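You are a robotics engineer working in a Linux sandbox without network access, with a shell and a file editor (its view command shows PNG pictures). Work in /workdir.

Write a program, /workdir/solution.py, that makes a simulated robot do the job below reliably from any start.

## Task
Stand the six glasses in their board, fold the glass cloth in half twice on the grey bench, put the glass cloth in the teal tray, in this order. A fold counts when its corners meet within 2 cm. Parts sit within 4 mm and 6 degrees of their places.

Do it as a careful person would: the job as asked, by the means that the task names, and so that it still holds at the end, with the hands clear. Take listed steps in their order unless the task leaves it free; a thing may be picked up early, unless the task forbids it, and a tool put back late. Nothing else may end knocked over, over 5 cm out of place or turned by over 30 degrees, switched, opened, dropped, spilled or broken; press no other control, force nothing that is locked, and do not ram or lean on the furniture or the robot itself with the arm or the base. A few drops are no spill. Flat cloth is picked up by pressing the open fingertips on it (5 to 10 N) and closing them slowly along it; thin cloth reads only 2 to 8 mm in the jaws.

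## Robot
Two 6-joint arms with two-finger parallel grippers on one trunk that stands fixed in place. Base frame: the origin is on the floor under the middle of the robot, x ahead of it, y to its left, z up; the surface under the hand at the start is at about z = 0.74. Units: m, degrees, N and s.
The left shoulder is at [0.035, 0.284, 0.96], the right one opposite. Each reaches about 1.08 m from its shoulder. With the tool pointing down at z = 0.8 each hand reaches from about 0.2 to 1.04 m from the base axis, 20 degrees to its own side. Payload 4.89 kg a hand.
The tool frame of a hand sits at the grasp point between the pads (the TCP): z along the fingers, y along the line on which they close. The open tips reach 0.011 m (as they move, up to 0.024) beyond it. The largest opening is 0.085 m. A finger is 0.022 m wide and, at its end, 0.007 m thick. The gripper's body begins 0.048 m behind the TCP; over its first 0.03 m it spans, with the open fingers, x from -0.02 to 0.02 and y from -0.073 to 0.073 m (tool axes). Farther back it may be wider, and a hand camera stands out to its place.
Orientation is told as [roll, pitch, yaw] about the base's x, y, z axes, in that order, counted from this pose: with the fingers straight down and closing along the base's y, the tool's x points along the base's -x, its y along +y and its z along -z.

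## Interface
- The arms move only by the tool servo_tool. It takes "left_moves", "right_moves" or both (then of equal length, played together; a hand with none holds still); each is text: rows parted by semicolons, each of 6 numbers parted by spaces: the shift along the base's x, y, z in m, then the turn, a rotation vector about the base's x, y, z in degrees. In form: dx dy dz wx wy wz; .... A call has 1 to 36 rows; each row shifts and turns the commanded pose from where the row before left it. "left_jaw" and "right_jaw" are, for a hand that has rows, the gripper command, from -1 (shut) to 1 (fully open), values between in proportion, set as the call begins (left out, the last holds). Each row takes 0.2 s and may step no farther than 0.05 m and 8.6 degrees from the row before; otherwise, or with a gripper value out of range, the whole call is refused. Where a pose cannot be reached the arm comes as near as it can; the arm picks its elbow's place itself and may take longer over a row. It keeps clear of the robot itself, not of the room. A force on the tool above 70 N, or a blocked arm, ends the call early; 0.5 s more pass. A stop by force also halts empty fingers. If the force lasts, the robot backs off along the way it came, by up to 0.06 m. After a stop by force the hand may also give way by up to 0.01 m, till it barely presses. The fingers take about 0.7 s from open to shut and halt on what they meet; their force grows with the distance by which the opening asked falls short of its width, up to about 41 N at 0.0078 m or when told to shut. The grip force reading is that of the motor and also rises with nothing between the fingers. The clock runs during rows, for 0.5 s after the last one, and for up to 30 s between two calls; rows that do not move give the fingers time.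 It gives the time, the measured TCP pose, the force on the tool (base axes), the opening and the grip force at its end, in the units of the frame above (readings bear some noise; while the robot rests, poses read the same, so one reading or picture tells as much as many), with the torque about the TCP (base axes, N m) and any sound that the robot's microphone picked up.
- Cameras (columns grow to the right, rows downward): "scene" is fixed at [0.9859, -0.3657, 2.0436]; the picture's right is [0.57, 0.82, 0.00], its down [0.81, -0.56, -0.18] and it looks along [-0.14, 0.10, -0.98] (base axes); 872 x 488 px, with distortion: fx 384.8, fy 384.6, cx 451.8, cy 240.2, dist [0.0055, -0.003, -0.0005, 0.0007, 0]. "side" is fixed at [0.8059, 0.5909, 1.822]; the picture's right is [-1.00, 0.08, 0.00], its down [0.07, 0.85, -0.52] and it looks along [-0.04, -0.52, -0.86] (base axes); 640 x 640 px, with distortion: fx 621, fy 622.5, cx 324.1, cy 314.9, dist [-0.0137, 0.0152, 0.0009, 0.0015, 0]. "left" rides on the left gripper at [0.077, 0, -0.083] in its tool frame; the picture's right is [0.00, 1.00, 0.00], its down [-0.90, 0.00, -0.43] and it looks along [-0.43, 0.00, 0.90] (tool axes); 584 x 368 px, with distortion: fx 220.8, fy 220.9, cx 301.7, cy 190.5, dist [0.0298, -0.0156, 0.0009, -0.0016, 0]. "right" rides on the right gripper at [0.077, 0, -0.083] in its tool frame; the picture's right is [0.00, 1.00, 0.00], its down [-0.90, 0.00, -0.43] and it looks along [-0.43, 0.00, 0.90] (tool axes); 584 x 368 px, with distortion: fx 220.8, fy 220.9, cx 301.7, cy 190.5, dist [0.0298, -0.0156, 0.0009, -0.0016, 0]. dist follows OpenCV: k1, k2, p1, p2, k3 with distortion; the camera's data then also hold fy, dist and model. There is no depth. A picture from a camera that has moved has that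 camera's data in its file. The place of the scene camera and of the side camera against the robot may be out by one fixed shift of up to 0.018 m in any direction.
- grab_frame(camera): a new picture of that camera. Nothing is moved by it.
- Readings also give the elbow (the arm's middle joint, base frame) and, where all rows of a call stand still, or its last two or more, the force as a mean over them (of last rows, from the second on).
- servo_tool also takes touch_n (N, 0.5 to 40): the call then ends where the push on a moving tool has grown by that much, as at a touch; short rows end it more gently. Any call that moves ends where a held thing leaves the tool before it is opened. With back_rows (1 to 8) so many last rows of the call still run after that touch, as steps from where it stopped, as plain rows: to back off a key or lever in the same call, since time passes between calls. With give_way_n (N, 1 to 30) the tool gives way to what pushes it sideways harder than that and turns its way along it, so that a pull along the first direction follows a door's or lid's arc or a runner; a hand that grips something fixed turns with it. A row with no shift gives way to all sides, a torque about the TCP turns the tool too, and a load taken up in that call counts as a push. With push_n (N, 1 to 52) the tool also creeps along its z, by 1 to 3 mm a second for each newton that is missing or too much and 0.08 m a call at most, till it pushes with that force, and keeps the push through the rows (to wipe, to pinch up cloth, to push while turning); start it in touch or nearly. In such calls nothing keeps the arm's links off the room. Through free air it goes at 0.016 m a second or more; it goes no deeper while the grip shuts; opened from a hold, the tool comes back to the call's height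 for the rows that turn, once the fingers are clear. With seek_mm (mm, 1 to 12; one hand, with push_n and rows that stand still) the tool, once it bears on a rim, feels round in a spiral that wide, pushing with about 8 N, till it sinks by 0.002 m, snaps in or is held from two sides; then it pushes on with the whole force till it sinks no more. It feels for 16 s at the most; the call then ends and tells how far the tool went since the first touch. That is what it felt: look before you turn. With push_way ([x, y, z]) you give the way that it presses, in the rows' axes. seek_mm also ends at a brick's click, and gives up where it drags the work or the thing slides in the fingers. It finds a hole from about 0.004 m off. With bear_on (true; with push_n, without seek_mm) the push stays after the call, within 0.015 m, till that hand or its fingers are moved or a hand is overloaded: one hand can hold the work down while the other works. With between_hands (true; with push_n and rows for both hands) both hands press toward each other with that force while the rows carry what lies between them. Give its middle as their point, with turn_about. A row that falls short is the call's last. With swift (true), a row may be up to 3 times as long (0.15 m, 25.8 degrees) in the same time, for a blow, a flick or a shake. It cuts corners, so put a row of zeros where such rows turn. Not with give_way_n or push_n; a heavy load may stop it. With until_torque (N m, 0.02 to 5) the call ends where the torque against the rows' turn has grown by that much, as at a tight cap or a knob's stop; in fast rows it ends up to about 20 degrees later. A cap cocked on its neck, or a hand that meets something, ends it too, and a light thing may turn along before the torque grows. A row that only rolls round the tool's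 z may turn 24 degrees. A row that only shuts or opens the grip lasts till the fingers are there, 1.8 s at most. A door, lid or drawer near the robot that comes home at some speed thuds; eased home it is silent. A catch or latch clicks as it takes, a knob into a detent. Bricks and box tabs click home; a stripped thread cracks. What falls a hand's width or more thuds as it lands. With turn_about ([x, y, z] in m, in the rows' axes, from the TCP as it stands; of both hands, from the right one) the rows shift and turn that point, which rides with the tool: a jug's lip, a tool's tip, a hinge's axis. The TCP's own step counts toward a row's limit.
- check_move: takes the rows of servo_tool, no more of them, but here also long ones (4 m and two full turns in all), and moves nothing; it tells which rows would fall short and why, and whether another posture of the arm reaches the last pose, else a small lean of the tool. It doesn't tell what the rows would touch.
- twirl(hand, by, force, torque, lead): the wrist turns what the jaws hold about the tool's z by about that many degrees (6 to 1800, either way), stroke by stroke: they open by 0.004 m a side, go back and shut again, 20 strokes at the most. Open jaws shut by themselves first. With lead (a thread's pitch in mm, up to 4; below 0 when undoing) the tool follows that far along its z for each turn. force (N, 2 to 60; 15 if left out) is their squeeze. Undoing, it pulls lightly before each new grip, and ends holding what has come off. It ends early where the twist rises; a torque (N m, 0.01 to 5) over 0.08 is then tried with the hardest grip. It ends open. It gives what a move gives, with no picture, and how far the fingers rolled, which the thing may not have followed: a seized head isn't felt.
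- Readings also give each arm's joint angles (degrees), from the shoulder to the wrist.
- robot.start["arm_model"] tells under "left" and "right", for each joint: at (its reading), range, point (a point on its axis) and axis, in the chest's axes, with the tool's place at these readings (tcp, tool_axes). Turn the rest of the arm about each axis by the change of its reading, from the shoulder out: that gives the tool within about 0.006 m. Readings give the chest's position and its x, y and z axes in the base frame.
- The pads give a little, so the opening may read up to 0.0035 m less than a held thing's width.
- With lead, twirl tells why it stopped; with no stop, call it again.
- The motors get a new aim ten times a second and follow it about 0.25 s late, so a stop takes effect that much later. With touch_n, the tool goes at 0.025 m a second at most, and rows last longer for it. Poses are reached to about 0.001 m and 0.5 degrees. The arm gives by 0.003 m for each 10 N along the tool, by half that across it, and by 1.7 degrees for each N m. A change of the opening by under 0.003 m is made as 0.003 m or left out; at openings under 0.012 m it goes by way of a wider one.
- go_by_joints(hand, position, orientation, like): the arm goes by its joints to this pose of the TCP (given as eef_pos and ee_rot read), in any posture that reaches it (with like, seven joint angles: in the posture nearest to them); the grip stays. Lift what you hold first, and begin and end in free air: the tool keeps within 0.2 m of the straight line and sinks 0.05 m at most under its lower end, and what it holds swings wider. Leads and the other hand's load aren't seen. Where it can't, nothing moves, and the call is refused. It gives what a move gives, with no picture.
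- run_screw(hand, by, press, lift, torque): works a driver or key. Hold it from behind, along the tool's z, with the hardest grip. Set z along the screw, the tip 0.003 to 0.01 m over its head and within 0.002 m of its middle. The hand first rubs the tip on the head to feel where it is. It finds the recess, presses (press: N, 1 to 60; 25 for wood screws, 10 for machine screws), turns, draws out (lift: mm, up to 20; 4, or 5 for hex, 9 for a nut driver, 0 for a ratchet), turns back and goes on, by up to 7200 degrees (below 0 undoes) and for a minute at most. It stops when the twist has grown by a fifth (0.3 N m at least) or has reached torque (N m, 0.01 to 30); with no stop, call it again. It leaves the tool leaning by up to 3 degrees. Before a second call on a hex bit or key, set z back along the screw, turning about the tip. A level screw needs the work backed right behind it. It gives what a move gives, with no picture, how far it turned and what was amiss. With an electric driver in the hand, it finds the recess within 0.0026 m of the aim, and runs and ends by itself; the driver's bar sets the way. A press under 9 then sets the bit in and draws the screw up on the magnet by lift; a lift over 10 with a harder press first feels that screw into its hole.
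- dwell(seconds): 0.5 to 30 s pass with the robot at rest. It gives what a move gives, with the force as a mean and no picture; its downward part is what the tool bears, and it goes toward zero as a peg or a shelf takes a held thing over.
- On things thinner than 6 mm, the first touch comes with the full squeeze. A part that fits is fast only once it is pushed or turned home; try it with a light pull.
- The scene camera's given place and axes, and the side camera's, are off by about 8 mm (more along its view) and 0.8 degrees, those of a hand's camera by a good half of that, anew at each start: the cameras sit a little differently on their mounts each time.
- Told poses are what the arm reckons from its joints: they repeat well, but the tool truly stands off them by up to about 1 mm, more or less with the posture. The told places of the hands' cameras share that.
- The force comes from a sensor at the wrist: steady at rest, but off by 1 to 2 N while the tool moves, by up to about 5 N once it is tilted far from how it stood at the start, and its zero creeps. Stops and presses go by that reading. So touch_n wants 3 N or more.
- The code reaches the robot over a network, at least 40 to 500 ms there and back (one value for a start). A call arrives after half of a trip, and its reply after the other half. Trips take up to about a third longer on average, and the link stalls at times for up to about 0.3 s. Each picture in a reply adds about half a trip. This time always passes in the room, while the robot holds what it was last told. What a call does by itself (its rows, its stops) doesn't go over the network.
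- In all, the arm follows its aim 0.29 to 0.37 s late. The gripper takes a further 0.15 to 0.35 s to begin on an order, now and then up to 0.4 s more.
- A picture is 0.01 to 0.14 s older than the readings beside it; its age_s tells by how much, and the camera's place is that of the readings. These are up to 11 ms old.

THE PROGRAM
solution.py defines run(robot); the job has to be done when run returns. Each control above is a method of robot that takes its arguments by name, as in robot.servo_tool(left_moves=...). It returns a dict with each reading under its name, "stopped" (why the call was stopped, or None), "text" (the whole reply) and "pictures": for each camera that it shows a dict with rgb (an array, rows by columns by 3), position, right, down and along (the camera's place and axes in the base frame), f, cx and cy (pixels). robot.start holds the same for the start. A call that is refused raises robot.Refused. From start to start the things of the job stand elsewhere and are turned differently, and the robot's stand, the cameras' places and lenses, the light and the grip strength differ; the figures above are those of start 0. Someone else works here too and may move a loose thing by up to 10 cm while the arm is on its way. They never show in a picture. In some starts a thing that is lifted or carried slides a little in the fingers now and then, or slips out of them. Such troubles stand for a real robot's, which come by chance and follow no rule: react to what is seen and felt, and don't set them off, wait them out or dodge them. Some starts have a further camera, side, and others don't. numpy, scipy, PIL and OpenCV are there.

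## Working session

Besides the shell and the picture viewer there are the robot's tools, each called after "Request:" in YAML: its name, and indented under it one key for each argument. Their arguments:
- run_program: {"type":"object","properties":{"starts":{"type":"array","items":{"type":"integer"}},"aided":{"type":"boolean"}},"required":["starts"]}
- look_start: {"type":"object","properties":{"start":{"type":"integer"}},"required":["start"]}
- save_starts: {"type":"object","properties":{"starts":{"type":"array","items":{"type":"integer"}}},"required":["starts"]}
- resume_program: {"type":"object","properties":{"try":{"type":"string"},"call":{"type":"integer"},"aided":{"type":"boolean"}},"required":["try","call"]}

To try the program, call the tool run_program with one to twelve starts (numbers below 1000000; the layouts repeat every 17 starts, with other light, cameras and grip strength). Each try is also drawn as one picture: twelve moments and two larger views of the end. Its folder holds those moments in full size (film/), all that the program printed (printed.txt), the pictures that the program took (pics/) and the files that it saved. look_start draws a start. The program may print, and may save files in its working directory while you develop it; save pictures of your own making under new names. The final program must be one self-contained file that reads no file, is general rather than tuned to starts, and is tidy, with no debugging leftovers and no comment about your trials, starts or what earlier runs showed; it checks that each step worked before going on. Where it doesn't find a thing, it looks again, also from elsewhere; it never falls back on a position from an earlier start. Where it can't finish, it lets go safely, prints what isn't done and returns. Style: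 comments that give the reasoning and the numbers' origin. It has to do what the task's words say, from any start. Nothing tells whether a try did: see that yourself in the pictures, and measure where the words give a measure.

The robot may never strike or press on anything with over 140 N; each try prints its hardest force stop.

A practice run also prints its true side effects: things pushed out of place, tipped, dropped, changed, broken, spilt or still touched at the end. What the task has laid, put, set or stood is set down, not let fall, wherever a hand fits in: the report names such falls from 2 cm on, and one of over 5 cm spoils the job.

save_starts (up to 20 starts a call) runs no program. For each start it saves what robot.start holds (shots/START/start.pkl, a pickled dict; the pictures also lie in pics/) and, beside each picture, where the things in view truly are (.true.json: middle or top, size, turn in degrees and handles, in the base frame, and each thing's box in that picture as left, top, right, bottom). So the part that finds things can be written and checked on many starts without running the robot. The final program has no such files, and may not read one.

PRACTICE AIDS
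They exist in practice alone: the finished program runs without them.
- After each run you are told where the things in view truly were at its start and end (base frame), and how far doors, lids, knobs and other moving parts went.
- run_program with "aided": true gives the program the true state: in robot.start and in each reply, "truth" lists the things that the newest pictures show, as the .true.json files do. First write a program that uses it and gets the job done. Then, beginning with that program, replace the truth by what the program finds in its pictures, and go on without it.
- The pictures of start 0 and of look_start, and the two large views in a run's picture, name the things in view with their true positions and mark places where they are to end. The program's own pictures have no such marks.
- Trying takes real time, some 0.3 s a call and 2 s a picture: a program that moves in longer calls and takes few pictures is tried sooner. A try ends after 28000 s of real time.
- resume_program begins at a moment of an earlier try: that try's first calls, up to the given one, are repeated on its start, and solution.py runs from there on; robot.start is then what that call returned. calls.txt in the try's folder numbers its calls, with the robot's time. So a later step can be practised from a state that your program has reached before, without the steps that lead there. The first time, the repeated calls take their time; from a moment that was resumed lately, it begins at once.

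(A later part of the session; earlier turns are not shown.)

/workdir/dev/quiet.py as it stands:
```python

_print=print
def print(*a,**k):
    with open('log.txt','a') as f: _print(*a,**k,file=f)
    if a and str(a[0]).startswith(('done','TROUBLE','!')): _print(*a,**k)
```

View /workdir/pics/m.png

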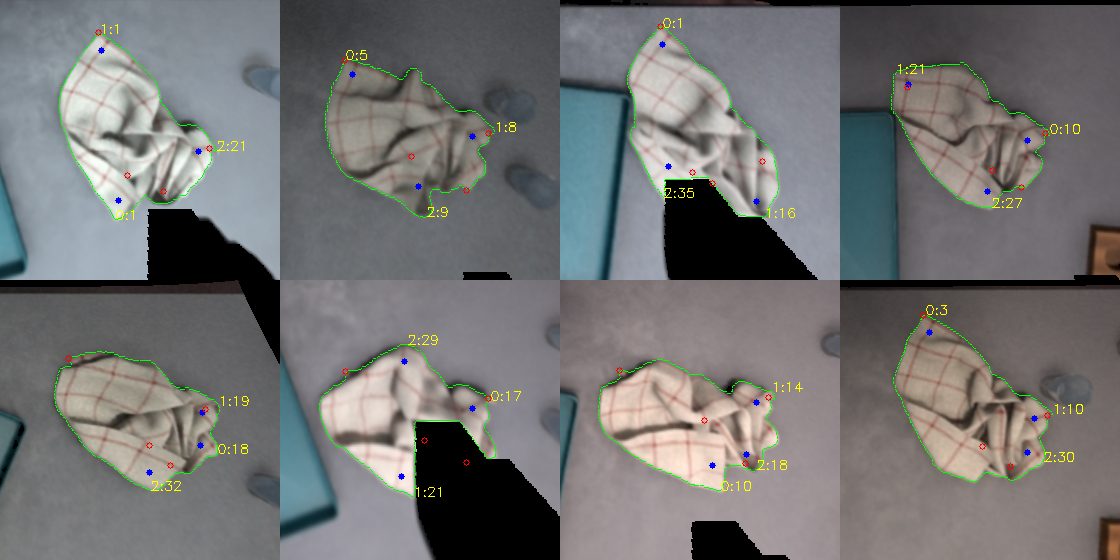

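```bash
cd /workdir; ls; wc -l src/*.py; cat src/50_sheet.py
```

```text
__pycache__
dev
old
pics
runs
shots
solution.py
src
start0
  277 src/10_core.py
  248 src/20_cam.py
  187 src/30_bench.py
  393 src/40_glasses.py
  133 src/50_sheet.py
  331 src/60_cloth.py
 1569 total


# ---------------------------------------------------------------- the cloth's shape

class Sheet:
    """The cloth as it lies, seen from above. `along` is its long way, `deep` its short way."""

    def __init__(self, bench, views, around, height=0.003):
        self.views, self.z = views, TOP + height
        self.grid = grid = Grid(np.asarray(around) - 0.36, np.asarray(around) + 0.36, 0.0015)
        likeness, seen = bench.cloth_map(views, grid, self.z)
        self.mask = largest_patch(ndimage.binary_opening(ndimage.gaussian_filter(likeness, 1.0) > 0.5))
        self.area = self.mask.sum() * grid.cell ** 2
        if self.area < 0.004:
            raise Mishap("the cloth is not where it was expected")
        self.inside = grid.depth(self.mask)
        self.whole = seen[(self.inside < 0) & (self.inside > -0.006)].mean() > 0.95
        contours = cv2.findContours(self.mask.astype(np.uint8), cv2.RETR_EXTERNAL, cv2.CHAIN_APPROX_NONE)[0]
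        self.outline = max(contours, key=len)[:, 0, ::-1] * grid.cell + grid.low
        middle, size, turn = cv2.minAreaRect((self.outline * 1000).astype(np.float32))
        self.middle, self.length = np.array(middle) / 1000, max(size) / 1000
        self.deep = heading(wrap(turn + 90 * (size[0] > size[1]), 180.0))       # away from the robot
        self.along = across(self.deep)

    def reach(self, starts, way):
        """How far it is from points to the outline in a direction; 0 for points that are off the cloth."""
        steps = np.arange(0.0, 0.5, 0.0005)
        depths = self.grid.read(self.inside, np.asarray(starts)[..., None, :] + steps[:, None] * way, -1.0)
        return steps[np.argmax(depths < 0, axis=-1)]

    def sides(self, way, marks, middle=None):
        """Where the outline lies before and behind the middle in a direction, at marks across that direction."""
        starts = (self.middle if middle is None else middle) + np.asarray(marks)[:, None] * across(way)
        return -self.reach(starts, -way), self.reach(starts, way)

    def farthest(self, way):
        return self.outline[np.argmax(self.outline @ way)]

    def near(self, point, radius):
        return self.grid.xy[self.mask & (np.linalg.norm(self.grid.xy - point, axis=2) < radius)]

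    def angle_at(self, tip, radius):
        return 360.0 * len(self.near(tip, radius)) * self.grid.cell ** 2 / (math.pi * radius ** 2)

    def hold_at(self, tip, margin=0.02):
        """The place nearest to a tip that has the margin of cloth all round, and the way from the tip to it."""
        inward = unit(self.near(tip, 0.06).mean(0) - tip)
        spots = tip + np.arange(0.026, 0.052, 0.001)[:, None] * inward
        return spots[np.argmax(np.minimum(self.grid.read(self.inside, spots), margin))], inward

    def corners(self):
        """Tips of the outline with how far each is from a right angle (degrees), the best first."""
        def angles(count):
            before, after = (np.roll(self.outline, k, axis=0) - self.outline for k in (count, -count))
            inward = self.grid.read(self.inside, self.outline + (before + after) / 3) > 0
            cosine = np.sum(before * after, 1) / np.maximum(np.linalg.norm(before, axis=1) * np.linalg.norm(after, axis=1), 1e-9)
            return np.where(inward, np.degrees(np.arccos(np.clip(cosine, -1, 1))), 180.0)

        # Judged by arms of 2.5 and 5 cm; blur rounds the short ones.
        sharpness = (angles(15) + angles(30)) / 2
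        found = []
        while sharpness.min() < 170 and len(found) < 8:
            tip = self.outline[np.argmin(sharpness)]
            k = np.argmin(sharpness)
            found.append(((abs(angles(15)[k] - 95) + abs(angles(30)[k] - 90)) / 2, tip))
            sharpness[np.linalg.norm(self.outline - tip, axis=1) < 0.05] = 180.0
        return sorted(found, key=lambda f: f[0])

    def long_edge(self):
        """Two square corners with a straight edge of the cloth's length between them, or None."""
        square = [tip for miss, tip in self.corners() if miss < 20]
        for a, b in sorted(itertools.combinations(square, 2), key=lambda pair: pair[0][0] + pair[1][0]):
            off_outline = np.abs(self.grid.read(self.inside, np.linspace(a, b, 30))).max()
            if abs(norm(a - b) - LONG) < 0.03 and off_outline < 0.025 and abs(unit(a - b)[1]) > 0.5:
                return a, b
        return None

    def top_flap(self):
        """The long edge of the upper flap of a cloth that lies folded on its diagonal, or None.

        The flaps are two right triangles, which overlap in the middle. Their red lines run 22 degrees apart,
        and the lines seen in the overlap are those of the upper one.
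        """
        ends = [self.farthest(np.array([0.0, side])) for side in (1.0, -1.0)]
        along, middle = unit(ends[0] - ends[1]), (ends[0] + ends[1]) / 2
        trailing = across(along)
        edges = []
        for side, far_end in zip((1.0, -1.0), ends[::-1]):
            half = self.outline[side * (self.outline - middle) @ along > 0.02]
            edges.append((half[np.argmax(half @ (trailing + 0.3 * side * along))], far_end))
        notch = (edges[0][0] + edges[1][0]) / 2 - 0.085 * trailing
        overlap = self.grid.fill(np.array([notch, middle + 0.16 * along + 0.03 * trailing, middle - 0.16 * along + 0.03 * trailing]))
        red = self.grid.mosaic(self.views, lambda v: v.red, self.z)[0]
        slope = ndimage.gaussian_filter(red, 1.3, order=(1, 0)) + 1j * ndimage.gaussian_filter(red, 1.3, order=(0, 1))
        # Four times the angle makes both sets of lines of a flap point the same way.
        lines = np.sum((slope ** 4 / (np.abs(slope) ** 2 + 1e-12))[overlap & (self.inside > 0.01)])
        agreement = [math.cos(np.angle(lines) - 4 * math.radians(bearing(tip - end))) for tip, end in edges]
        tip, end = edges[int(np.argmax(agreement))]
        print("  flaps", np.round(edges, 3).tolist(), np.round(agreement, 2), "%.3f" % norm(tip - end), self.angle_at(tip, 0.05))  # DEV
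        return (tip, end) if LONG - 0.07 < norm(tip - end) < LONG + 0.03 else None

    def middle_line(self):
        """If the cloth lies open: a point of its long middle line 3 cm inside each end. Else None.

        They are measured from the near edge, which trailed and so lies clean; the far one may be turned over.
        """
        marks = np.linspace(-0.19, 0.19, 20)
        near, far = self.sides(self.deep, marks)
        slope, offset = np.polyfit(marks, near, 1)
        deep = unit(self.deep - slope * self.along)
        line = self.middle + offset * self.deep + SHORT / 2 * deep
        right, left = self.sides(across(deep), np.linspace(-0.03, 0.13, 9), line)
        crooked = np.abs(near - offset - slope * marks).max()
        print("  flat? crooked %.3f depth %.3f..%.3f width" % (crooked, (far - near).min(), (far - near).max()), (left - right).round(3))  # DEV
        if crooked > 0.008 or (far - near).min() < 0.2 or np.abs(left - right - LONG).max() > 0.016:
            return None
        spots = [line + (ends[1:3].mean() - 0.03 * side) * across(deep) for ends, side in ((left, 1), (right, -1))]
        return [spot + (SHORT / 2 + self.sides(deep, np.linspace(-0.012, 0.012, 7), spot)[0].mean()) * deep for spot in spots]

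    def oversize(self, length, width):
        """How much longer and wider than a rectangle the cloth is at the most, or None if it is not about that."""
        near, far = self.sides(self.deep, np.linspace(-0.5, 0.5, 15) * (length - 0.04))
        right, left = self.sides(self.along, np.linspace(-0.5, 0.5, 9) * (width - 0.04))
        over = [left - right - length, far - near - width]
        if abs(np.median(over[0])) > 0.035 or abs(np.median(over[1])) > 0.035:
            return None
        print("  oversize", (1000 * over[0]).round(), (1000 * over[1]).round())  # DEV
        return over[0].max(), over[1].max()

    def centre(self):
        """The middle of a strip, from its ends and sides."""
        return (self.middle + np.mean(self.sides(self.along, np.linspace(-0.03, 0.03, 9))) * self.along
                + np.mean(self.sides(self.deep, np.linspace(-0.05, 0.05, 9))) * self.deep)
```

```bash
cd /workdir; cat src/60_cloth.py
```

```text
# ---------------------------------------------------------------- the cloth

PINCH_OPENING = 0.035
PRESS = dict(push_n=8, push_way=[0, 0, -1])     # the task asks for 5 to 10 N
FINGERTIPS = (0.0, 0.0, tip_reach(0.0))
DIAGONAL = math.hypot(LONG, SHORT)


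class Cloth:
    """Spreads the cloth, folds it twice and lays it in the tray.

    Cloth that is lowered onto the bench tucks its end under, and its layers slide on each other. So it is
    hung before the bench's near edge and drawn on over that edge, which leaves it flat and its layers even.
    Each step begins with a look and is chosen by the shape that lies there, so a mishap only costs steps.
    """

    def __init__(self, arms, eyes, bench):
        self.arms, self.eyes, self.bench = arms, eyes, bench
        self.holding = []
        self.laid_at = None
        self.open_side = np.array([0.0, -1.0])

    # ------------------------------------------------------------ the steps

    def fold_twice(self):
        """Works till a packet of a quarter of the cloth's size lies on the bench."""
        for turn in range(16):
            try:
                sheet = self.find()
                packet, strip = sheet.oversize(LONG / 2, SHORT / 2), sheet.oversize(LONG, SHORT / 2)
                if packet:
                    return sheet
                elif strip:
                    self.fold_across(sheet)
                elif line := sheet.middle_line():
                    self.fold_along(line)
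                elif edge := sheet.long_edge():
                    self.spread_by(sheet, edge)
                else:
                    self.fold_on_diagonal(sheet)
                    sheet = self.find()
                    if edge := sheet.top_flap():
                        self.spread_by(sheet, edge)
            except Mishap as mishap:
                print("!mishap", mishap)  # DEV
                self.set_down()
        raise Trouble("the cloth could not be folded")

    def fold_on_diagonal(self, sheet):
        """Hangs the cloth by a corner; its lowest point is then the opposite one. Lays it down by these two."""
        arms, edge = self.arms, self.bench.edge
        for _, tip in sheet.corners():
            spot, inward = sheet.hold_at(tip)
            yaw = wrap(bearing(inward), 180.0)
            if self.pinch_pose("right", spot, yaw) is not None:
                break
        else:
            raise Mishap("no corner of the cloth can be reached")
        print("  corner", tip, spot, yaw)  # DEV
        arms.park(["left"])
        self.pinch({"right": (spot, yaw)}, sheet)
        backward = yaw - bearing(inward)
        # Drawn on aslant, 0.22 m up, the tail keeps between the board and the tray and its tip stays near the edge.
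        start, end = np.array([edge - 0.05, 0.12]), np.array([edge + 0.33, -0.30])
        shifts = [np.array([0.0, y]) for y in np.arange(-0.04, 0.15, 0.02)]
        room = self.room()
        shift = max(shifts, key=lambda s: self.bench.grid.read(room, np.linspace(start, end, 20)[8:17] + s).min())
        start, end = start + shift, end + shift
        yaw = wrap(bearing(start - end) + backward)
        high = self.tips("right", sheet.middle, DIAGONAL + 0.01, yaw)
        self.carry({"right": [raised(arms.aim["right"], 0.08), high, self.tips("right", start, DIAGONAL + 0.01, yaw),
                              self.tips("right", start, 0.22, yaw)]}, 0.2)
        self.carry({"right": self.tips("right", end, 0.22, yaw)}, 0.16)
        self.dev("tail")  # DEV
        expected = end + 0.38 * unit(start - end)
        tail = Sheet(self.bench, [self.eyes.look_at("left", at(expected, TOP), 0.3, 0.0)], expected)
        tip = tail.outline[np.argmax(np.linalg.norm(tail.outline - end, axis=1))]
        spot, inward = tail.hold_at(tip)
        print("  tail", tip, spot, tail.angle_at(tip, 0.05), norm(tip - end))  # DEV
        self.pinch({"left": (spot, nearest_turn(bearing(inward), -60.0))}, tail)
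        # Across the weave the cloth gives by a few hundredths; the holds are 3 cm inside the corners.
        span = self.hang_taut({"left": -90.0, "right": wrap(90 + backward)}, DIAGONAL - 0.085, DIAGONAL)
        self.draw_on(span, LONG * SHORT / DIAGONAL, 0.035, DIAGONAL / 2)

    def spread_by(self, sheet, edge):
        """Hangs the cloth by the corners of a long edge and lays it down open."""
        self.pinch_pair([sheet.hold_at(tip, 0.022)[0] for tip in edge], sheet)
        span = self.hang_taut({"left": -90.0, "right": 90.0}, LONG - 0.09, LONG - 0.01)
        self.draw_on(span, SHORT - 0.02, 0.03, LONG / 2)

    def fold_along(self, line):
        """Lifts the open cloth by its long middle line, so that its halves hang together, and lays it down."""
        self.pinch_pair(line, self.sheet)
        self.carry({h: raised(self.arms.aim[h], SHORT / 2 + 0.02) for h in HANDS}, 0.15)
        self.draw_on(norm(line[0] - line[1]) + 0.002, SHORT / 2, 0.05, LONG / 2)

    def fold_across(self, sheet):
        """Lifts the strip by its middle, turns it square to the bench's edge and lays it down."""
        self.arms.park(["left"])
        self.pinch({"right": (sheet.centre(), bearing(sheet.deep))}, sheet)
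        self.carry({"right": raised(self.arms.aim["right"], LONG / 2 + 0.02)}, 0.15)
        self.draw_on(0.0, LONG / 2, 0.05, SHORT / 4 + 0.03, (-30.0, 0.0))

    def lay_in_tray(self, sheet):
        """Pinches all four layers near the loose corners, so that they keep together, and lays the packet in."""
        arms, bench = self.arms, self.bench
        lead = sheet.along * np.sign(-sheet.along[0])
        aside = across(lead) * np.sign(across(lead) @ self.open_side)
        spot = sheet.middle + (sheet.reach(sheet.middle, lead) - 0.048) * lead
        spot = spot + (sheet.reach(spot, aside) - 0.04) * aside
        yaw = nearest_turn(bearing(lead) - 90, 90.0)
        self.pinch({"right": (spot, yaw)}, sheet, 0.058, 0.004)
        hang = LONG / 2 - 0.042
        p = arms.aim["right"]
        self.carry({"right": [shifted(p, -0.06 * lead, 0.1), shifted(p, -0.1 * lead, hang + 0.06)]}, 0.15)
        self.dev("up")  # DEV
        way = heading(wrap(bench.tray[2], 180.0))
        yaw = nearest_turn(bearing(way) - 90, -90.0)
        end = bench.tray[:2] + 0.067 * way + ((spot - sheet.middle) @ across(lead)) * across(way)
        track = [(-0.2, hang + 0.01, 0), (-0.136, hang - 0.016, 0), (-0.111, hang - 0.035, 0), (-0.05, 0.059, 40), (0.0, 0.008, 40)]
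        poses = [self.tips("right", end + s * way, 0.011 + z, yaw, roll * way) for s, z, roll in track]
        self.carry({"right": [raised(poses[0], 0.04), poses[0]]}, 0.15)
        self.dev("ready")  # DEV
        self.carry({"right": poses[1:]}, 0.1, 1)
        self.dev("laid")  # DEV
        self.carry({"right": self.tips("right", end, 0.021, yaw)}, 0.1, 1)
        arms.grip({"right": 0.068}, wait=3)
        self.holding = []
        arms.go({"right": raised(arms.aim["right"], 0.08)}, speed=0.08)
        arms.resync()

    # ------------------------------------------------------------ seeing

    def find(self):
        """Looks at the cloth from straight above where it was laid, or else wherever it is."""
        arms, bench = self.arms, self.bench
        for distance in (0.3, 0.3, 0.36, 0.42):
            if self.laid_at is None:
                patch = largest_patch(bench.cloth_map(bench.overview(HANDS), bench.grid, TOP + 0.01)[0] > 0.5)
                if patch.sum() * bench.grid.cell ** 2 < 0.004:
                    continue
                cells = bench.grid.xy[patch]
                self.laid_at = (cells.min(0) + cells.max(0)) / 2, np.ptp(cells[:, 1]) > 0.3
            (middle, wide), self.laid_at = self.laid_at, None
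            if wide:
                # Each hand looks at the end that it will take, so that the errors of its arm cancel.
                arms.travel({h: self.eyes.viewpoint(h, at(middle + [0.0, 0.16 * SIDE[h]], TOP), distance, 0.0) for h in HANDS},
                            {h: OPEN for h in HANDS})
                views = [self.eyes.look(h) for h in HANDS]
            else:
                arms.park(["left"])
                views = [self.eyes.look_at("right", at(middle, TOP), distance, 0.0)]
            try:
                self.sheet = Sheet(bench, views, middle, 0.003 if wide else 0.007)
            except Mishap:
                continue
            self.dev("found")  # DEV
            if self.sheet.whole:
                return self.sheet
        raise Trouble("the cloth was not found on the bench")

    def has_moved(self, sheet):
        """True if the hands, about to pinch, see the cloth elsewhere than the sheet has it."""
        grid = sheet.grid
        likeness, seen = self.bench.cloth_map(self.close_views, grid, sheet.z)
        return False

    def room(self):
        """The distance from each cell of the bench to its edge, the board or the tray."""
        bench = self.bench
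        return bench.grid.depth(bench.top() & ~bench.grid.fill(rectangle(bench.board, BOARD))
                                & ~bench.grid.fill(rectangle(bench.tray, TRAY)))

    def lane(self, half_width, depth):
        """The y at which a lane from the near edge is free farthest, with most to spare; and how far that is."""
        grid, edge = self.bench.grid, self.bench.edge
        x, y = grid.xy[:, 0, 0], grid.xy[0, :, 1]
        free = x[np.argmax((self.room() < 0) & (x[:, None] > edge + 0.02), axis=0)] - edge
        runs = [ndimage.minimum_filter1d(free, round(2 * (half_width + spare) / grid.cell)) for spare in (0.005, 0.02, 0.04, 0.06)]
        score = sum(weight * np.minimum(run, depth + 0.05) for weight, run in zip((1.0, 0.4, 0.2, 0.1), runs))
        best = np.argmax(score - 0.03 * np.abs(y + 0.03))
        return y[best], runs[0][best]

    def is_clear(self, p, opening):
        """True if the hand keeps off the glasses, and its fingertips off the board and the tray."""
        bench = self.bench
        tips = p[:3] + np.array([(0.0, side * (opening / 2 + 0.004), tip_reach(opening)) for side in (-1, 1)]) @ axes(p).T
        glasses = at(holes_of(bench.board), SEAT + GLASS_HEIGHT)
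        return bench.grid.read(self.room(), tips).min() > 0.012 and clearance(p, hand_points(opening), glasses) > 0.006

    # ------------------------------------------------------------ handling

    def tips(self, hand, xy, height, yaw, lean=(0.0, 0.0)):
        """The pose with the shut fingertips so high over a point of the bench."""
        p = self.arms.linkage[hand].eased(at(xy, TOP + height), FINGERTIPS, yaw, lean)
        if p is None:
            raise Mishap("the %s hand does not reach %s" % (hand, np.round(xy, 2)))
        return p

    def pinch_pose(self, hand, spot, yaw, opening=PINCH_OPENING, height=0.0):
        """The pose just over a pinch, pitched if need be but with both fingertips level; or None."""
        linkage = self.arms.linkage[hand]
        for pitch in (0, -8, 8, -16, 16, -24, 24):
            z = TOP + height + 0.003 + 0.011 * abs(math.sin(math.radians(pitch)))
            p = placed(at(spot, z), (0, 0, tip_reach(opening)), yaw, pitch * heading(yaw))
            if linkage.reaches(p) and linkage.reaches(raised(p, 0.08)) and self.is_clear(p, opening):
                return p
        return None

    def pinch(self, spots, sheet, opening=PINCH_OPENING, height=0.0):
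        """Presses the open fingertips on the cloth and shuts them; spots maps a hand to a place and a yaw."""
        arms = self.arms
        poses = {h: self.pinch_pose(h, *spot, opening, height) for h, spot in spots.items()}
        if any(p is None for p in poses.values()):
            raise Mishap("there is no room to pinch the cloth")
        arms.travel({h: raised(p, 0.04) for h, p in poses.items()}, {h: opening for h in poses})
        for _ in range(3):
            arms.go({h: raised(p, 0.008) for h, p in poses.items()}, speed=0.1, opening={h: opening for h in poses}, wait=1)
            arms.go(poses, ramp=0, touch_n=6)
            for _ in range(3):
                arms.go({h: arms.aim[h] for h in poses}, wait=4, **PRESS)
                if min(arms.force(h)[2] for h in poses) > 5.6:
                    break
            arms.grip({h: 0.0 for h in poses}, wait=1, **PRESS)
            print("  pinch", [(h, round(arms.width(h), 4), round(arms.force(h)[2], 1)) for h in poses])  # DEV
            self.holding += [h for h in poses if self.holds(h)]
            poses = {h: p for h, p in poses.items() if not self.holds(h)}
            if not poses:
                return
        raise Mishap("the pinch missed")

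    def pinch_pair(self, spots, sheet):
        """Pinches two places with the jaws shutting across the line between them, the cameras outward."""
        right, left = sorted(spots, key=lambda spot: spot[1])
        self.pinch({"left": (left, bearing(right - left)), "right": (right, bearing(left - right))}, sheet)

    def holds(self, hand):
        """Shut on nothing the fingers read under 1 mm; on one doubled layer 1.5 mm and more."""
        return self.arms.width(hand) > 0.0012

    def carry(self, ways, speed, ramp=3):
        stopped = self.arms.go(ways, speed=speed, ramp=ramp, wait=2)
        if stopped or not all(self.holds(h) for h in self.holding):
            raise Mishap(stopped or "the cloth slipped from the fingers")

    def fingertips(self, hand):
        p = self.arms.aim[hand]
        return p[:3] + axes(p) @ FINGERTIPS

    def hang_taut(self, yaws, least, most):
        """Lifts the cloth clear with both hands and parts them till it pulls; gives how far apart they are."""
        arms = self.arms
        span = min(norm(self.fingertips("left") - self.fingertips("right")), most - 0.03)
        y = self.lane(most / 2, SHORT)[0]

        def apart(span):
            return {h: self.tips(h, (self.bench.edge + 0.1, y + SIDE[h] * span / 2), 0.33, yaws[h]) for h in HANDS}

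        def pull():
            return (arms.force("right")[1] - arms.force("left")[1]) / 2

        self.carry({h: [raised(arms.aim[h], 0.06), p] for h, p in apart(span - 0.015).items()}, 0.18)
        slack = pull()
        while span < most + 0.008:
            self.carry(apart(span), 0.1, 0)
            print("  span %.3f pull %.1f" % (span, pull() - slack))  # DEV
            if pull() - slack > 1.5:
                break
            span += 0.008
        self.dev("taut")  # DEV
        if not least < span < most:
            raise Mishap("the hands do not hold the corners that they should")
        return span - 0.002 * (pull() - slack)

    def draw_on(self, span, hang, margin, half_width, lean=(0.0, 0.0)):
        """Hangs what the hands hold before the bench, draws it on till its end is a margin inside, and lets go."""
        arms, edge = self.arms, self.bench.edge
        y, free = self.lane(half_width, hang + margin)
        yaws = {h: 90.0 * np.sign(arms.aim[h][5]) if span else 90.0 for h in self.holding}
        low = 0.008 + 0.00015 * norm(lean)       # a leaning hand's lower finger needs the room

        def poses(depth, height):
            return {h: self.tips(h, (edge + depth, y + SIDE[h] * span / 2), height, yaws[h], lean) for h in yaws}

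        def through(*places):
            return {h: [poses(*place)[h] for place in places] for h in yaws}

        depth = min(hang + margin, free - 0.01)
        while depth > 0.1 and not all(self.is_clear(p, PINCH_OPENING) for p in poses(depth + 0.01, low).values()):
            depth -= 0.005
        print("  lane y %.3f free %.3f depth %.3f of %.3f" % (y, free, depth, hang + margin))  # DEV
        height = min(self.fingertips(h)[2] for h in yaws) - TOP
        self.carry(through((-0.045, height)), 0.15)
        self.carry(through((-0.045, 0.025)), 0.15)
        way = [(depth, low)]
        lacking = hang + margin - depth
        if lacking > 0.005:
            # Where the board is in the way, lifting draws the end in: 3.7 cm at the height that clears the glasses.
            way = [(depth - 0.03, 0.02), (depth + max(0.0, lacking - 0.037), min(0.085, 0.035 + 1.35 * lacking))] + way
        self.carry(through(*way), 0.12, 2)
        self.dev("drawn")  # DEV
        self.let_go(0.01)
        self.laid_at = np.array([edge + (margin + depth) / 2, y]), span > 0

    def let_go(self, forward):
        """Opens a little and withdraws, first forward, which tips the pinched ridge over the way it was drawn."""
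        arms = self.arms
        hands, self.holding = self.holding, []
        arms.grip({h: 0.022 for h in hands}, wait=2)
        arms.go({h: [shifted(arms.aim[h], (forward, 0.0), 0.004), shifted(arms.aim[h], (forward, 0.0), 0.004) - np.r_[0.09 * axes(arms.aim[h])[:, 2], 0, 0, 0]]
                 for h in hands}, speed=0.1, wait=1)
        arms.resync(hands)

    def set_down(self):
        """After a mishap: piles what is still held on a free place, with the held corners laid out to the sides."""
        arms, edge = self.arms, self.bench.edge
        self.holding = [h for h in self.holding if self.holds(h)]
        self.laid_at = None
        if self.holding:
            arms.park([h for h in HANDS if h not in self.holding])
            y = self.lane(0.22, 0.28)[0]
            ways = {}
            for h in self.holding:
                yaw, side = 90.0 * np.sign(arms.aim[h][5]), SIDE[h] * (len(self.holding) == 2)
                up = self.tips(h, self.fingertips(h)[:2], 0.5, arms.aim[h][5])
                ways[h] = [up] + [self.tips(h, (edge + 0.15, y + offset), height, yaw) for offset, height in
                                  ((0.08 * side, 0.5), (0.08 * side, 0.18), (0.19 * SIDE[h], 0.01))]
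            arms.go(ways, speed=0.18, ramp=3)
            self.let_go(0.0)
```

```bash
cd /workdir; cat src/10_core.py; cat dev/cdev.py dev/x.py dev/b.sh
```

```text
import itertools
import math

import cv2
import numpy as np
from scipy import ndimage
from scipy.optimize import least_squares
from scipy.spatial.transform import Rotation

HANDS = ("left", "right")
SIDE = {"left": 1.0, "right": -1.0}
OTHER = {"left": "right", "right": "left"}

# From the robot's description.
TOP = 0.74                                  # the bench top
OPEN = 0.085                                # the largest opening
TOOL_DOWN = np.diag([-1.0, 1.0, -1.0])      # the tool's axes with the fingers straight down
CAMERA = np.array([0.077, 0.0, -0.083])     # a hand's camera in the tool's axes

# The things of the job, as measured.
BENCH = (0.68, 1.18)
BOARD = (0.196, 0.132, 0.02)
HOLE_PITCH, HOLE_DEPTH = 0.064, 0.014
GLASS_HEIGHT, RIM_RADIUS, FOOT_RADIUS = 0.06, 0.02275, 0.017
TRAY = (0.30, 0.23, 0.025)
TRAY_FLOOR = TOP + 0.004
LONG, SHORT = 0.432, 0.294                  # the cloth's sides


class Trouble(Exception):
    """A step that cannot be done; the text says why."""


class Mishap(Exception):
    """A step with the cloth that went wrong and can be tried anew."""


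# ---------------------------------------------------------------- geometry

def norm(v):
    return float(np.linalg.norm(v))


def unit(v):
    v = np.asarray(v, float)
    return v / max(norm(v), 1e-9)


def heading(degrees):
    return np.array([math.cos(math.radians(degrees)), math.sin(math.radians(degrees))])


def bearing(v):
    return math.degrees(math.atan2(v[1], v[0]))


def across(v):
    return np.array([-v[1], v[0]])


def wrap(degrees, period=360.0):
    return (degrees + period / 2) % period - period / 2


def nearest_turn(degrees, near, period=360.0):
    return near + wrap(degrees - near, period)


def at(xy, z):
    """Points of the plane (one or many) lifted to height z."""
    xy = np.asarray(xy, float)[..., :2]
    return np.concatenate([xy, np.broadcast_to(np.asarray(z, float), xy.shape[:-1])[..., None]], -1)


def rectangle(place, size):
    """Corners, counter-clockwise, of a rectangle at (x, y, bearing of its first side)."""
    signs = np.array([(1, 1), (-1, 1), (-1, -1), (1, -1)]) * np.array(size[:2]) / 2
    along = heading(place[2])
    return np.asarray(place[:2]) + signs[:, :1] * along + signs[:, 1:] * across(along)


# A hand's pose is six numbers: the TCP, the lean (the way in which the fingers swing out of the
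# vertical, as long as its angle in degrees) and the yaw. The yaw is not wrapped, so it tells which way
# round to turn. The jaws close across heading(yaw), and the camera sits on the side of -heading(yaw).

def pose(xy, z, yaw=0.0, lean=(0.0, 0.0)):
    return np.array([xy[0], xy[1], z, lean[0], lean[1], yaw], float)


def swing(lean):
    """The rotation that swings a downward axis out by a lean."""
    return Rotation.from_rotvec([lean[1], -lean[0], 0.0], degrees=True)


def turn_of(p):
    return swing(p[3:5]) * Rotation.from_euler("z", p[5], degrees=True)


def axes(p):
    """The tool's axes (columns) at a pose."""
    return turn_of(p).as_matrix() @ TOOL_DOWN


def shifted(p, xy=(0.0, 0.0), up=0.0):
    return p + np.array([xy[0], xy[1], up, 0, 0, 0])


def raised(p, up):
    return shifted(p, up=up)


def placed(point, in_tool, yaw, lean):
    """The pose that brings a point of the tool to a point of the room."""
    p = pose(point, point[2], yaw, lean)
    p[:3] -= axes(p) @ np.asarray(in_tool, float)
    return p


def tip_reach(opening):
    """How far the fingertips stand beyond the TCP: they swing forward as they close (measured by touch)."""
    return float(np.interp(opening, [0, 0.02, 0.043, 0.066, OPEN], [0.024, 0.0236, 0.0217, 0.017, 0.011]))


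def finger_boxes(opening):
    """Both fingers as boxes (ranges of x, y, z) in the tool's axes; the links are judged from pictures."""
    half, end = opening / 2, tip_reach(opening)
    finger = [((-0.011, 0.011), (half - 0.001, half + 0.008), (end - 0.015, end)),
              ((-0.012, 0.012), (half - 0.001, half + 0.013), (end - 0.038, end - 0.015)),
              ((-0.016, 0.016), (half - 0.001, half + 0.024), (end - 0.055, end - 0.038)),
              ((-0.020, 0.020), (half - 0.003, half + 0.034), (end - 0.075, end - 0.055))]
    return finger + [(x, (-y[1], -y[0]), z) for x, y, z in finger]


# ---------------------------------------------------------------- the arms

class Linkage:
    """Reach of one arm in the posture that it starts in, from the link lengths in arm_model."""

    def __init__(self, hand, start):
        model = start["arm_model"][hand]
        points = np.array(model["point"]) + start["chest position"]
        self.side = SIDE[hand]
        self.base = points[0]
        lift_axis = np.array(model["axis"][1])
        upper = points[3] - points[1]
        self.span = norm(upper - lift_axis * (upper @ lift_axis)) + norm(points[4] - points[3])
        self.offset = abs((points[5] - self.base) @ lift_axis)
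        to_tcp = np.array(model["tcp"]) + start["chest position"] - points[5]
        self.tool = abs(to_tcp @ np.array(model["axis"][6]))
        self.knuckle = math.sqrt(to_tcp @ to_tcp - self.tool ** 2)

    def outward(self, xy):
        return unit(np.asarray(xy)[:2] - self.base[:2])

    def reaches(self, p, spare=0.01):
        """True if the elbow stays a little bent, the last joint within 170 of its 175 degrees, and the
        wrist (0.06 m thick from its middle) above the glasses."""
        z = axes(p)[:, 2]
        wrist = p[:3] - self.tool * z
        out = (wrist - self.base)[:2]
        turn = bearing(out) + self.side * math.degrees(math.asin(min(1.0, self.offset / norm(out))))
        normal = at(across(heading(turn)), 0.0)
        joint = wrist - self.knuckle * unit(np.cross(z, normal)) + self.side * self.offset * normal
        return norm(joint - self.base) <= self.span - spare and abs(p[5] - turn) <= 170.0 and joint[2] >= TOP + 0.13

    def eased(self, point, in_tool, yaw, lean=(0.0, 0.0), most=50):
        """Like placed, with the fingers swung outward as far as it takes to reach; None if that fails."""
        for degrees in range(0, most + 1, 2):
            p = placed(point, in_tool, yaw, np.asarray(lean) + degrees * self.outward(point))
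            if self.reaches(p, 0.015):
                return p
        return None


class Arms:
    """Moves both hands along way points and keeps the newest readings."""

    def __init__(self, robot):
        self.robot = robot
        self.reading = robot.start
        self.linkage = {h: Linkage(h, robot.start) for h in HANDS}
        self.aim = {h: np.zeros(6) for h in HANDS}
        self.resync()

    def measured(self, hand):
        turn = Rotation.from_euler("xyz", self.reading[hand + "_ee_rot"], degrees=True)
        down = turn.apply([0.0, 0.0, -1.0])
        lean = unit(down[:2]) * math.degrees(math.atan2(norm(down[:2]), -down[2]))
        yaw = bearing((swing(lean).inv() * turn).apply([1.0, 0.0, 0.0]))
        place = self.reading[hand + "_eef_pos"]
        return pose(place, place[2], nearest_turn(yaw, self.aim[hand][5]), lean)

    def width(self, hand):
        return self.reading[hand + "_grip_width"]

    def force(self, hand):
        return np.array(self.reading.get(hand + "_mean force", self.reading[hand + "_contact_force"]))

    def resync(self, hands=HANDS):
        """Takes the resting pose in free air as the commanded one, so that errors do not add up."""
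        for h in hands:
            self.aim[h] = self.measured(h)

    def go(self, ways, speed=0.23, opening=None, wait=0, ramp=1, **options):
        """Moves the hands through their way points together; returns why it was stopped, or None.

        ways maps a hand to one pose or a list of poses (lists of equal length). speed is in m/s,
        opening (m, by hand) is set as the move begins, wait adds so many rows at rest, and the speed
        builds up and dies down over ramp rows, which keeps what is carried from swinging.
        """
        tracks = {h: np.vstack([self.aim[h], np.reshape(w, (-1, 6))]) for h, w in ways.items()}
        # A row lasts 0.2 s and may hold 0.05 m and 8.6 degrees; 7 leaves room for turns about two axes.
        legs = np.max([np.maximum(np.linalg.norm(np.diff(t[:, :3], axis=0), axis=1) / (0.2 * speed),
                                  np.linalg.norm(np.diff(t[:, 3:], axis=0), axis=1) / 7.0)
                       for t in tracks.values()], axis=0)
        knots = np.concatenate([[0.0], np.cumsum(legs + 1e-9)])
        pace = np.ones(0)
        while pace.sum() < knots[-1] - 1e-6:
            row = np.arange(1, len(pace) + 2)
            pace = np.minimum(1.0, np.minimum(row, row[::-1]) / (ramp + 1))
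        marks = np.concatenate([[0.0], np.cumsum(pace) / max(pace.sum(), 1e-9) * knots[-1],
                                [knots[-1]] * (wait if len(pace) else max(wait, 1))])
        poses = {h: np.stack([np.interp(marks, knots, t[:, k]) for k in range(6)], 1) for h, t in tracks.items()}
        jaws = {h + "_jaw": float(np.clip(2 * w / OPEN - 1, -1, 1)) for h, w in (opening or {}).items()}
        for first in range(0, len(marks) - 1, 36):
            part = {h: p[first:first + 37] for h, p in poses.items()}
            rows = {h + "_moves": self.rows(p) for h, p in part.items()}
            self.reading = self.robot.servo_tool(**rows, **jaws, **options)
            stopped = self.reading["stopped"]
            for h, p in part.items():
                self.aim[h] = p[-1].copy()
                if stopped or "push_n" in options:
                    # The robot has put the commanded pose where the tool got to, less the arm's give
                    # of 0.3 mm for each newton.
                    self.aim[h][:3] = self.measured(h)[:3]
                    self.aim[h][2] -= 0.0003 * max(0.0, self.force(h)[2])
                    if stopped and np.ptp(p[:, 3:], axis=0).max() > 0.1:
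                        self.aim[h][5] = self.yaw_after_stop(h, p)
                        self.aim[h][3:] = self.measured(h)[3:]
            if stopped:
                return stopped
            jaws = {}
        return None

    def yaw_after_stop(self, hand, poses):
        """The yaw of the row that a stopped hand got to, which tells the whole turns in its reading."""
        now = self.measured(hand)
        return min(poses[:, 5], key=lambda yaw: abs(wrap(yaw - now[5])))

    @staticmethod
    def rows(poses):
        steps = [np.r_[b[:3] - a[:3], (turn_of(b) * turn_of(a).inv()).as_rotvec(degrees=True)]
                 for a, b in zip(poses, poses[1:])]
        return ";".join(" ".join("%.6f" % v for v in step) for step in steps)

    def grip(self, opening, wait=4, **options):
        """Sets the opening of the hands named, at rest."""
        return self.go({h: self.aim[h] for h in opening}, opening=opening, wait=wait, **options)

    def travel(self, goals, opening=None, clear=TOP + 0.12):
        """Takes empty hands to poses: first up to the height that clears everything, last down."""
        if not goals:
            return

        def lifted(hand, p):
            higher = self.linkage[hand].eased(at(p, clear), (0, 0, 0), p[5], p[3:5]) if p[2] < clear else None
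            return p if higher is None else higher

        ways = {h: [lifted(h, self.aim[h]), lifted(h, p), p] for h, p in goals.items()}
        stopped = self.go(ways, opening=opening, wait=1)
        if stopped:
            raise Trouble("an arm was stopped on its way: " + stopped)
        self.resync(goals)

    def park(self, hands=HANDS):
        """Draws the hands back to their own sides, short of the bench and out of the other's way."""
        self.travel({h: pose((0.40, 0.42 * SIDE[h]), TOP + 0.30) for h in hands})

def spread_of(C): return 1000*max(norm(C[i]-C[j]) for i in range(4) for j in range(i))
def _dev(self,tag,cam='scene'):
    r=self.arms.robot
    if tag!='found': r.grab_frame(camera=cam)
    c=r.T['glass cloth']; C=np.array(c['own_corners']); extra={k:v for k,v in c.items() if k not in('name','centre','corners','own_corners','lies_open','top_z','box')}
    if spread_of(C)<80:
        D=np.round((C-C.mean(0))*1000).astype(int); txt='x%s y%s z%s 3D %.0f 2D %.0f at %s'%(D[:,0],D[:,1],D[:,2],spread_of(C),spread_of(C[:,:2]),C.mean(0).round(3))
    elif norm(C[0]-C[3])<0.05 or norm(C[0]-C[1])<0.05:
        k=[(0,3),(1,2)] if norm(C[0]-C[3])<0.05 else [(0,1),(3,2)]
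        txt='gaps '+' '.join(str(np.round(1000*(C[a]-C[b])*np.sign(C[a,2]-C[b,2]+1e-9)).astype(int))+'@'+str(C[a,:2]) for a,b in k)
    else: txt=str(C.tolist())
    print('[%d t=%.0f real=%.0f] %s'%(r.n,r.t,time.time()-r.t0,tag),txt,'open',c['lies_open'],'top',c['top_z'],extra or '')
Cloth.dev=_dev
def setup(robot):
    """survey, or the state of the run that is resumed"""
    robot=Spy(robot); A=Arms(robot); E=Eyes(A); B=Bench(A,E)
    if robot.t<1: B.survey(); print(B.edge,B.left,robot.t); return robot,A,E,B,False
    robot.grab_frame(camera='scene'); t=robot.T['linen tray']['top']
    s=min(STATE.values(),key=lambda s:norm(np.array(s['tray'][:2])-t[:2]))
    E.mount={h:np.array(m) for h,m in s['mount'].items()}; E.grey={h:np.array(m,np.float32) for h,m in s['grey'].items()}
    B.board,B.tray,B.edge,B.left=np.array(s['board']),np.array(s['tray']),s['edge'],s['left']
    return robot,A,E,B,True
def run(robot):
    robot,A,E,B,resumed=setup(robot)
    try:
        if not resumed: Glasses(A,E,B).stand_all(); print('GLASSES',robot.n)
        C=Cloth(A,E,B); sheet=C.fold_twice(); C.lay_in_tray(sheet); C.dev('END'); E.look_at('right',at(B.tray,TOP),0.3,0.0)
    except (Trouble,Mishap) as e: print('TROUBLE',e)
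    print('done',robot.n,robot.t)
#!/bin/bash
cd /workdir; bash dev/build.sh dev/quiet.py dev/aid.py dev/state.py dev/cdev.py ${1:-dev/x.py}
```

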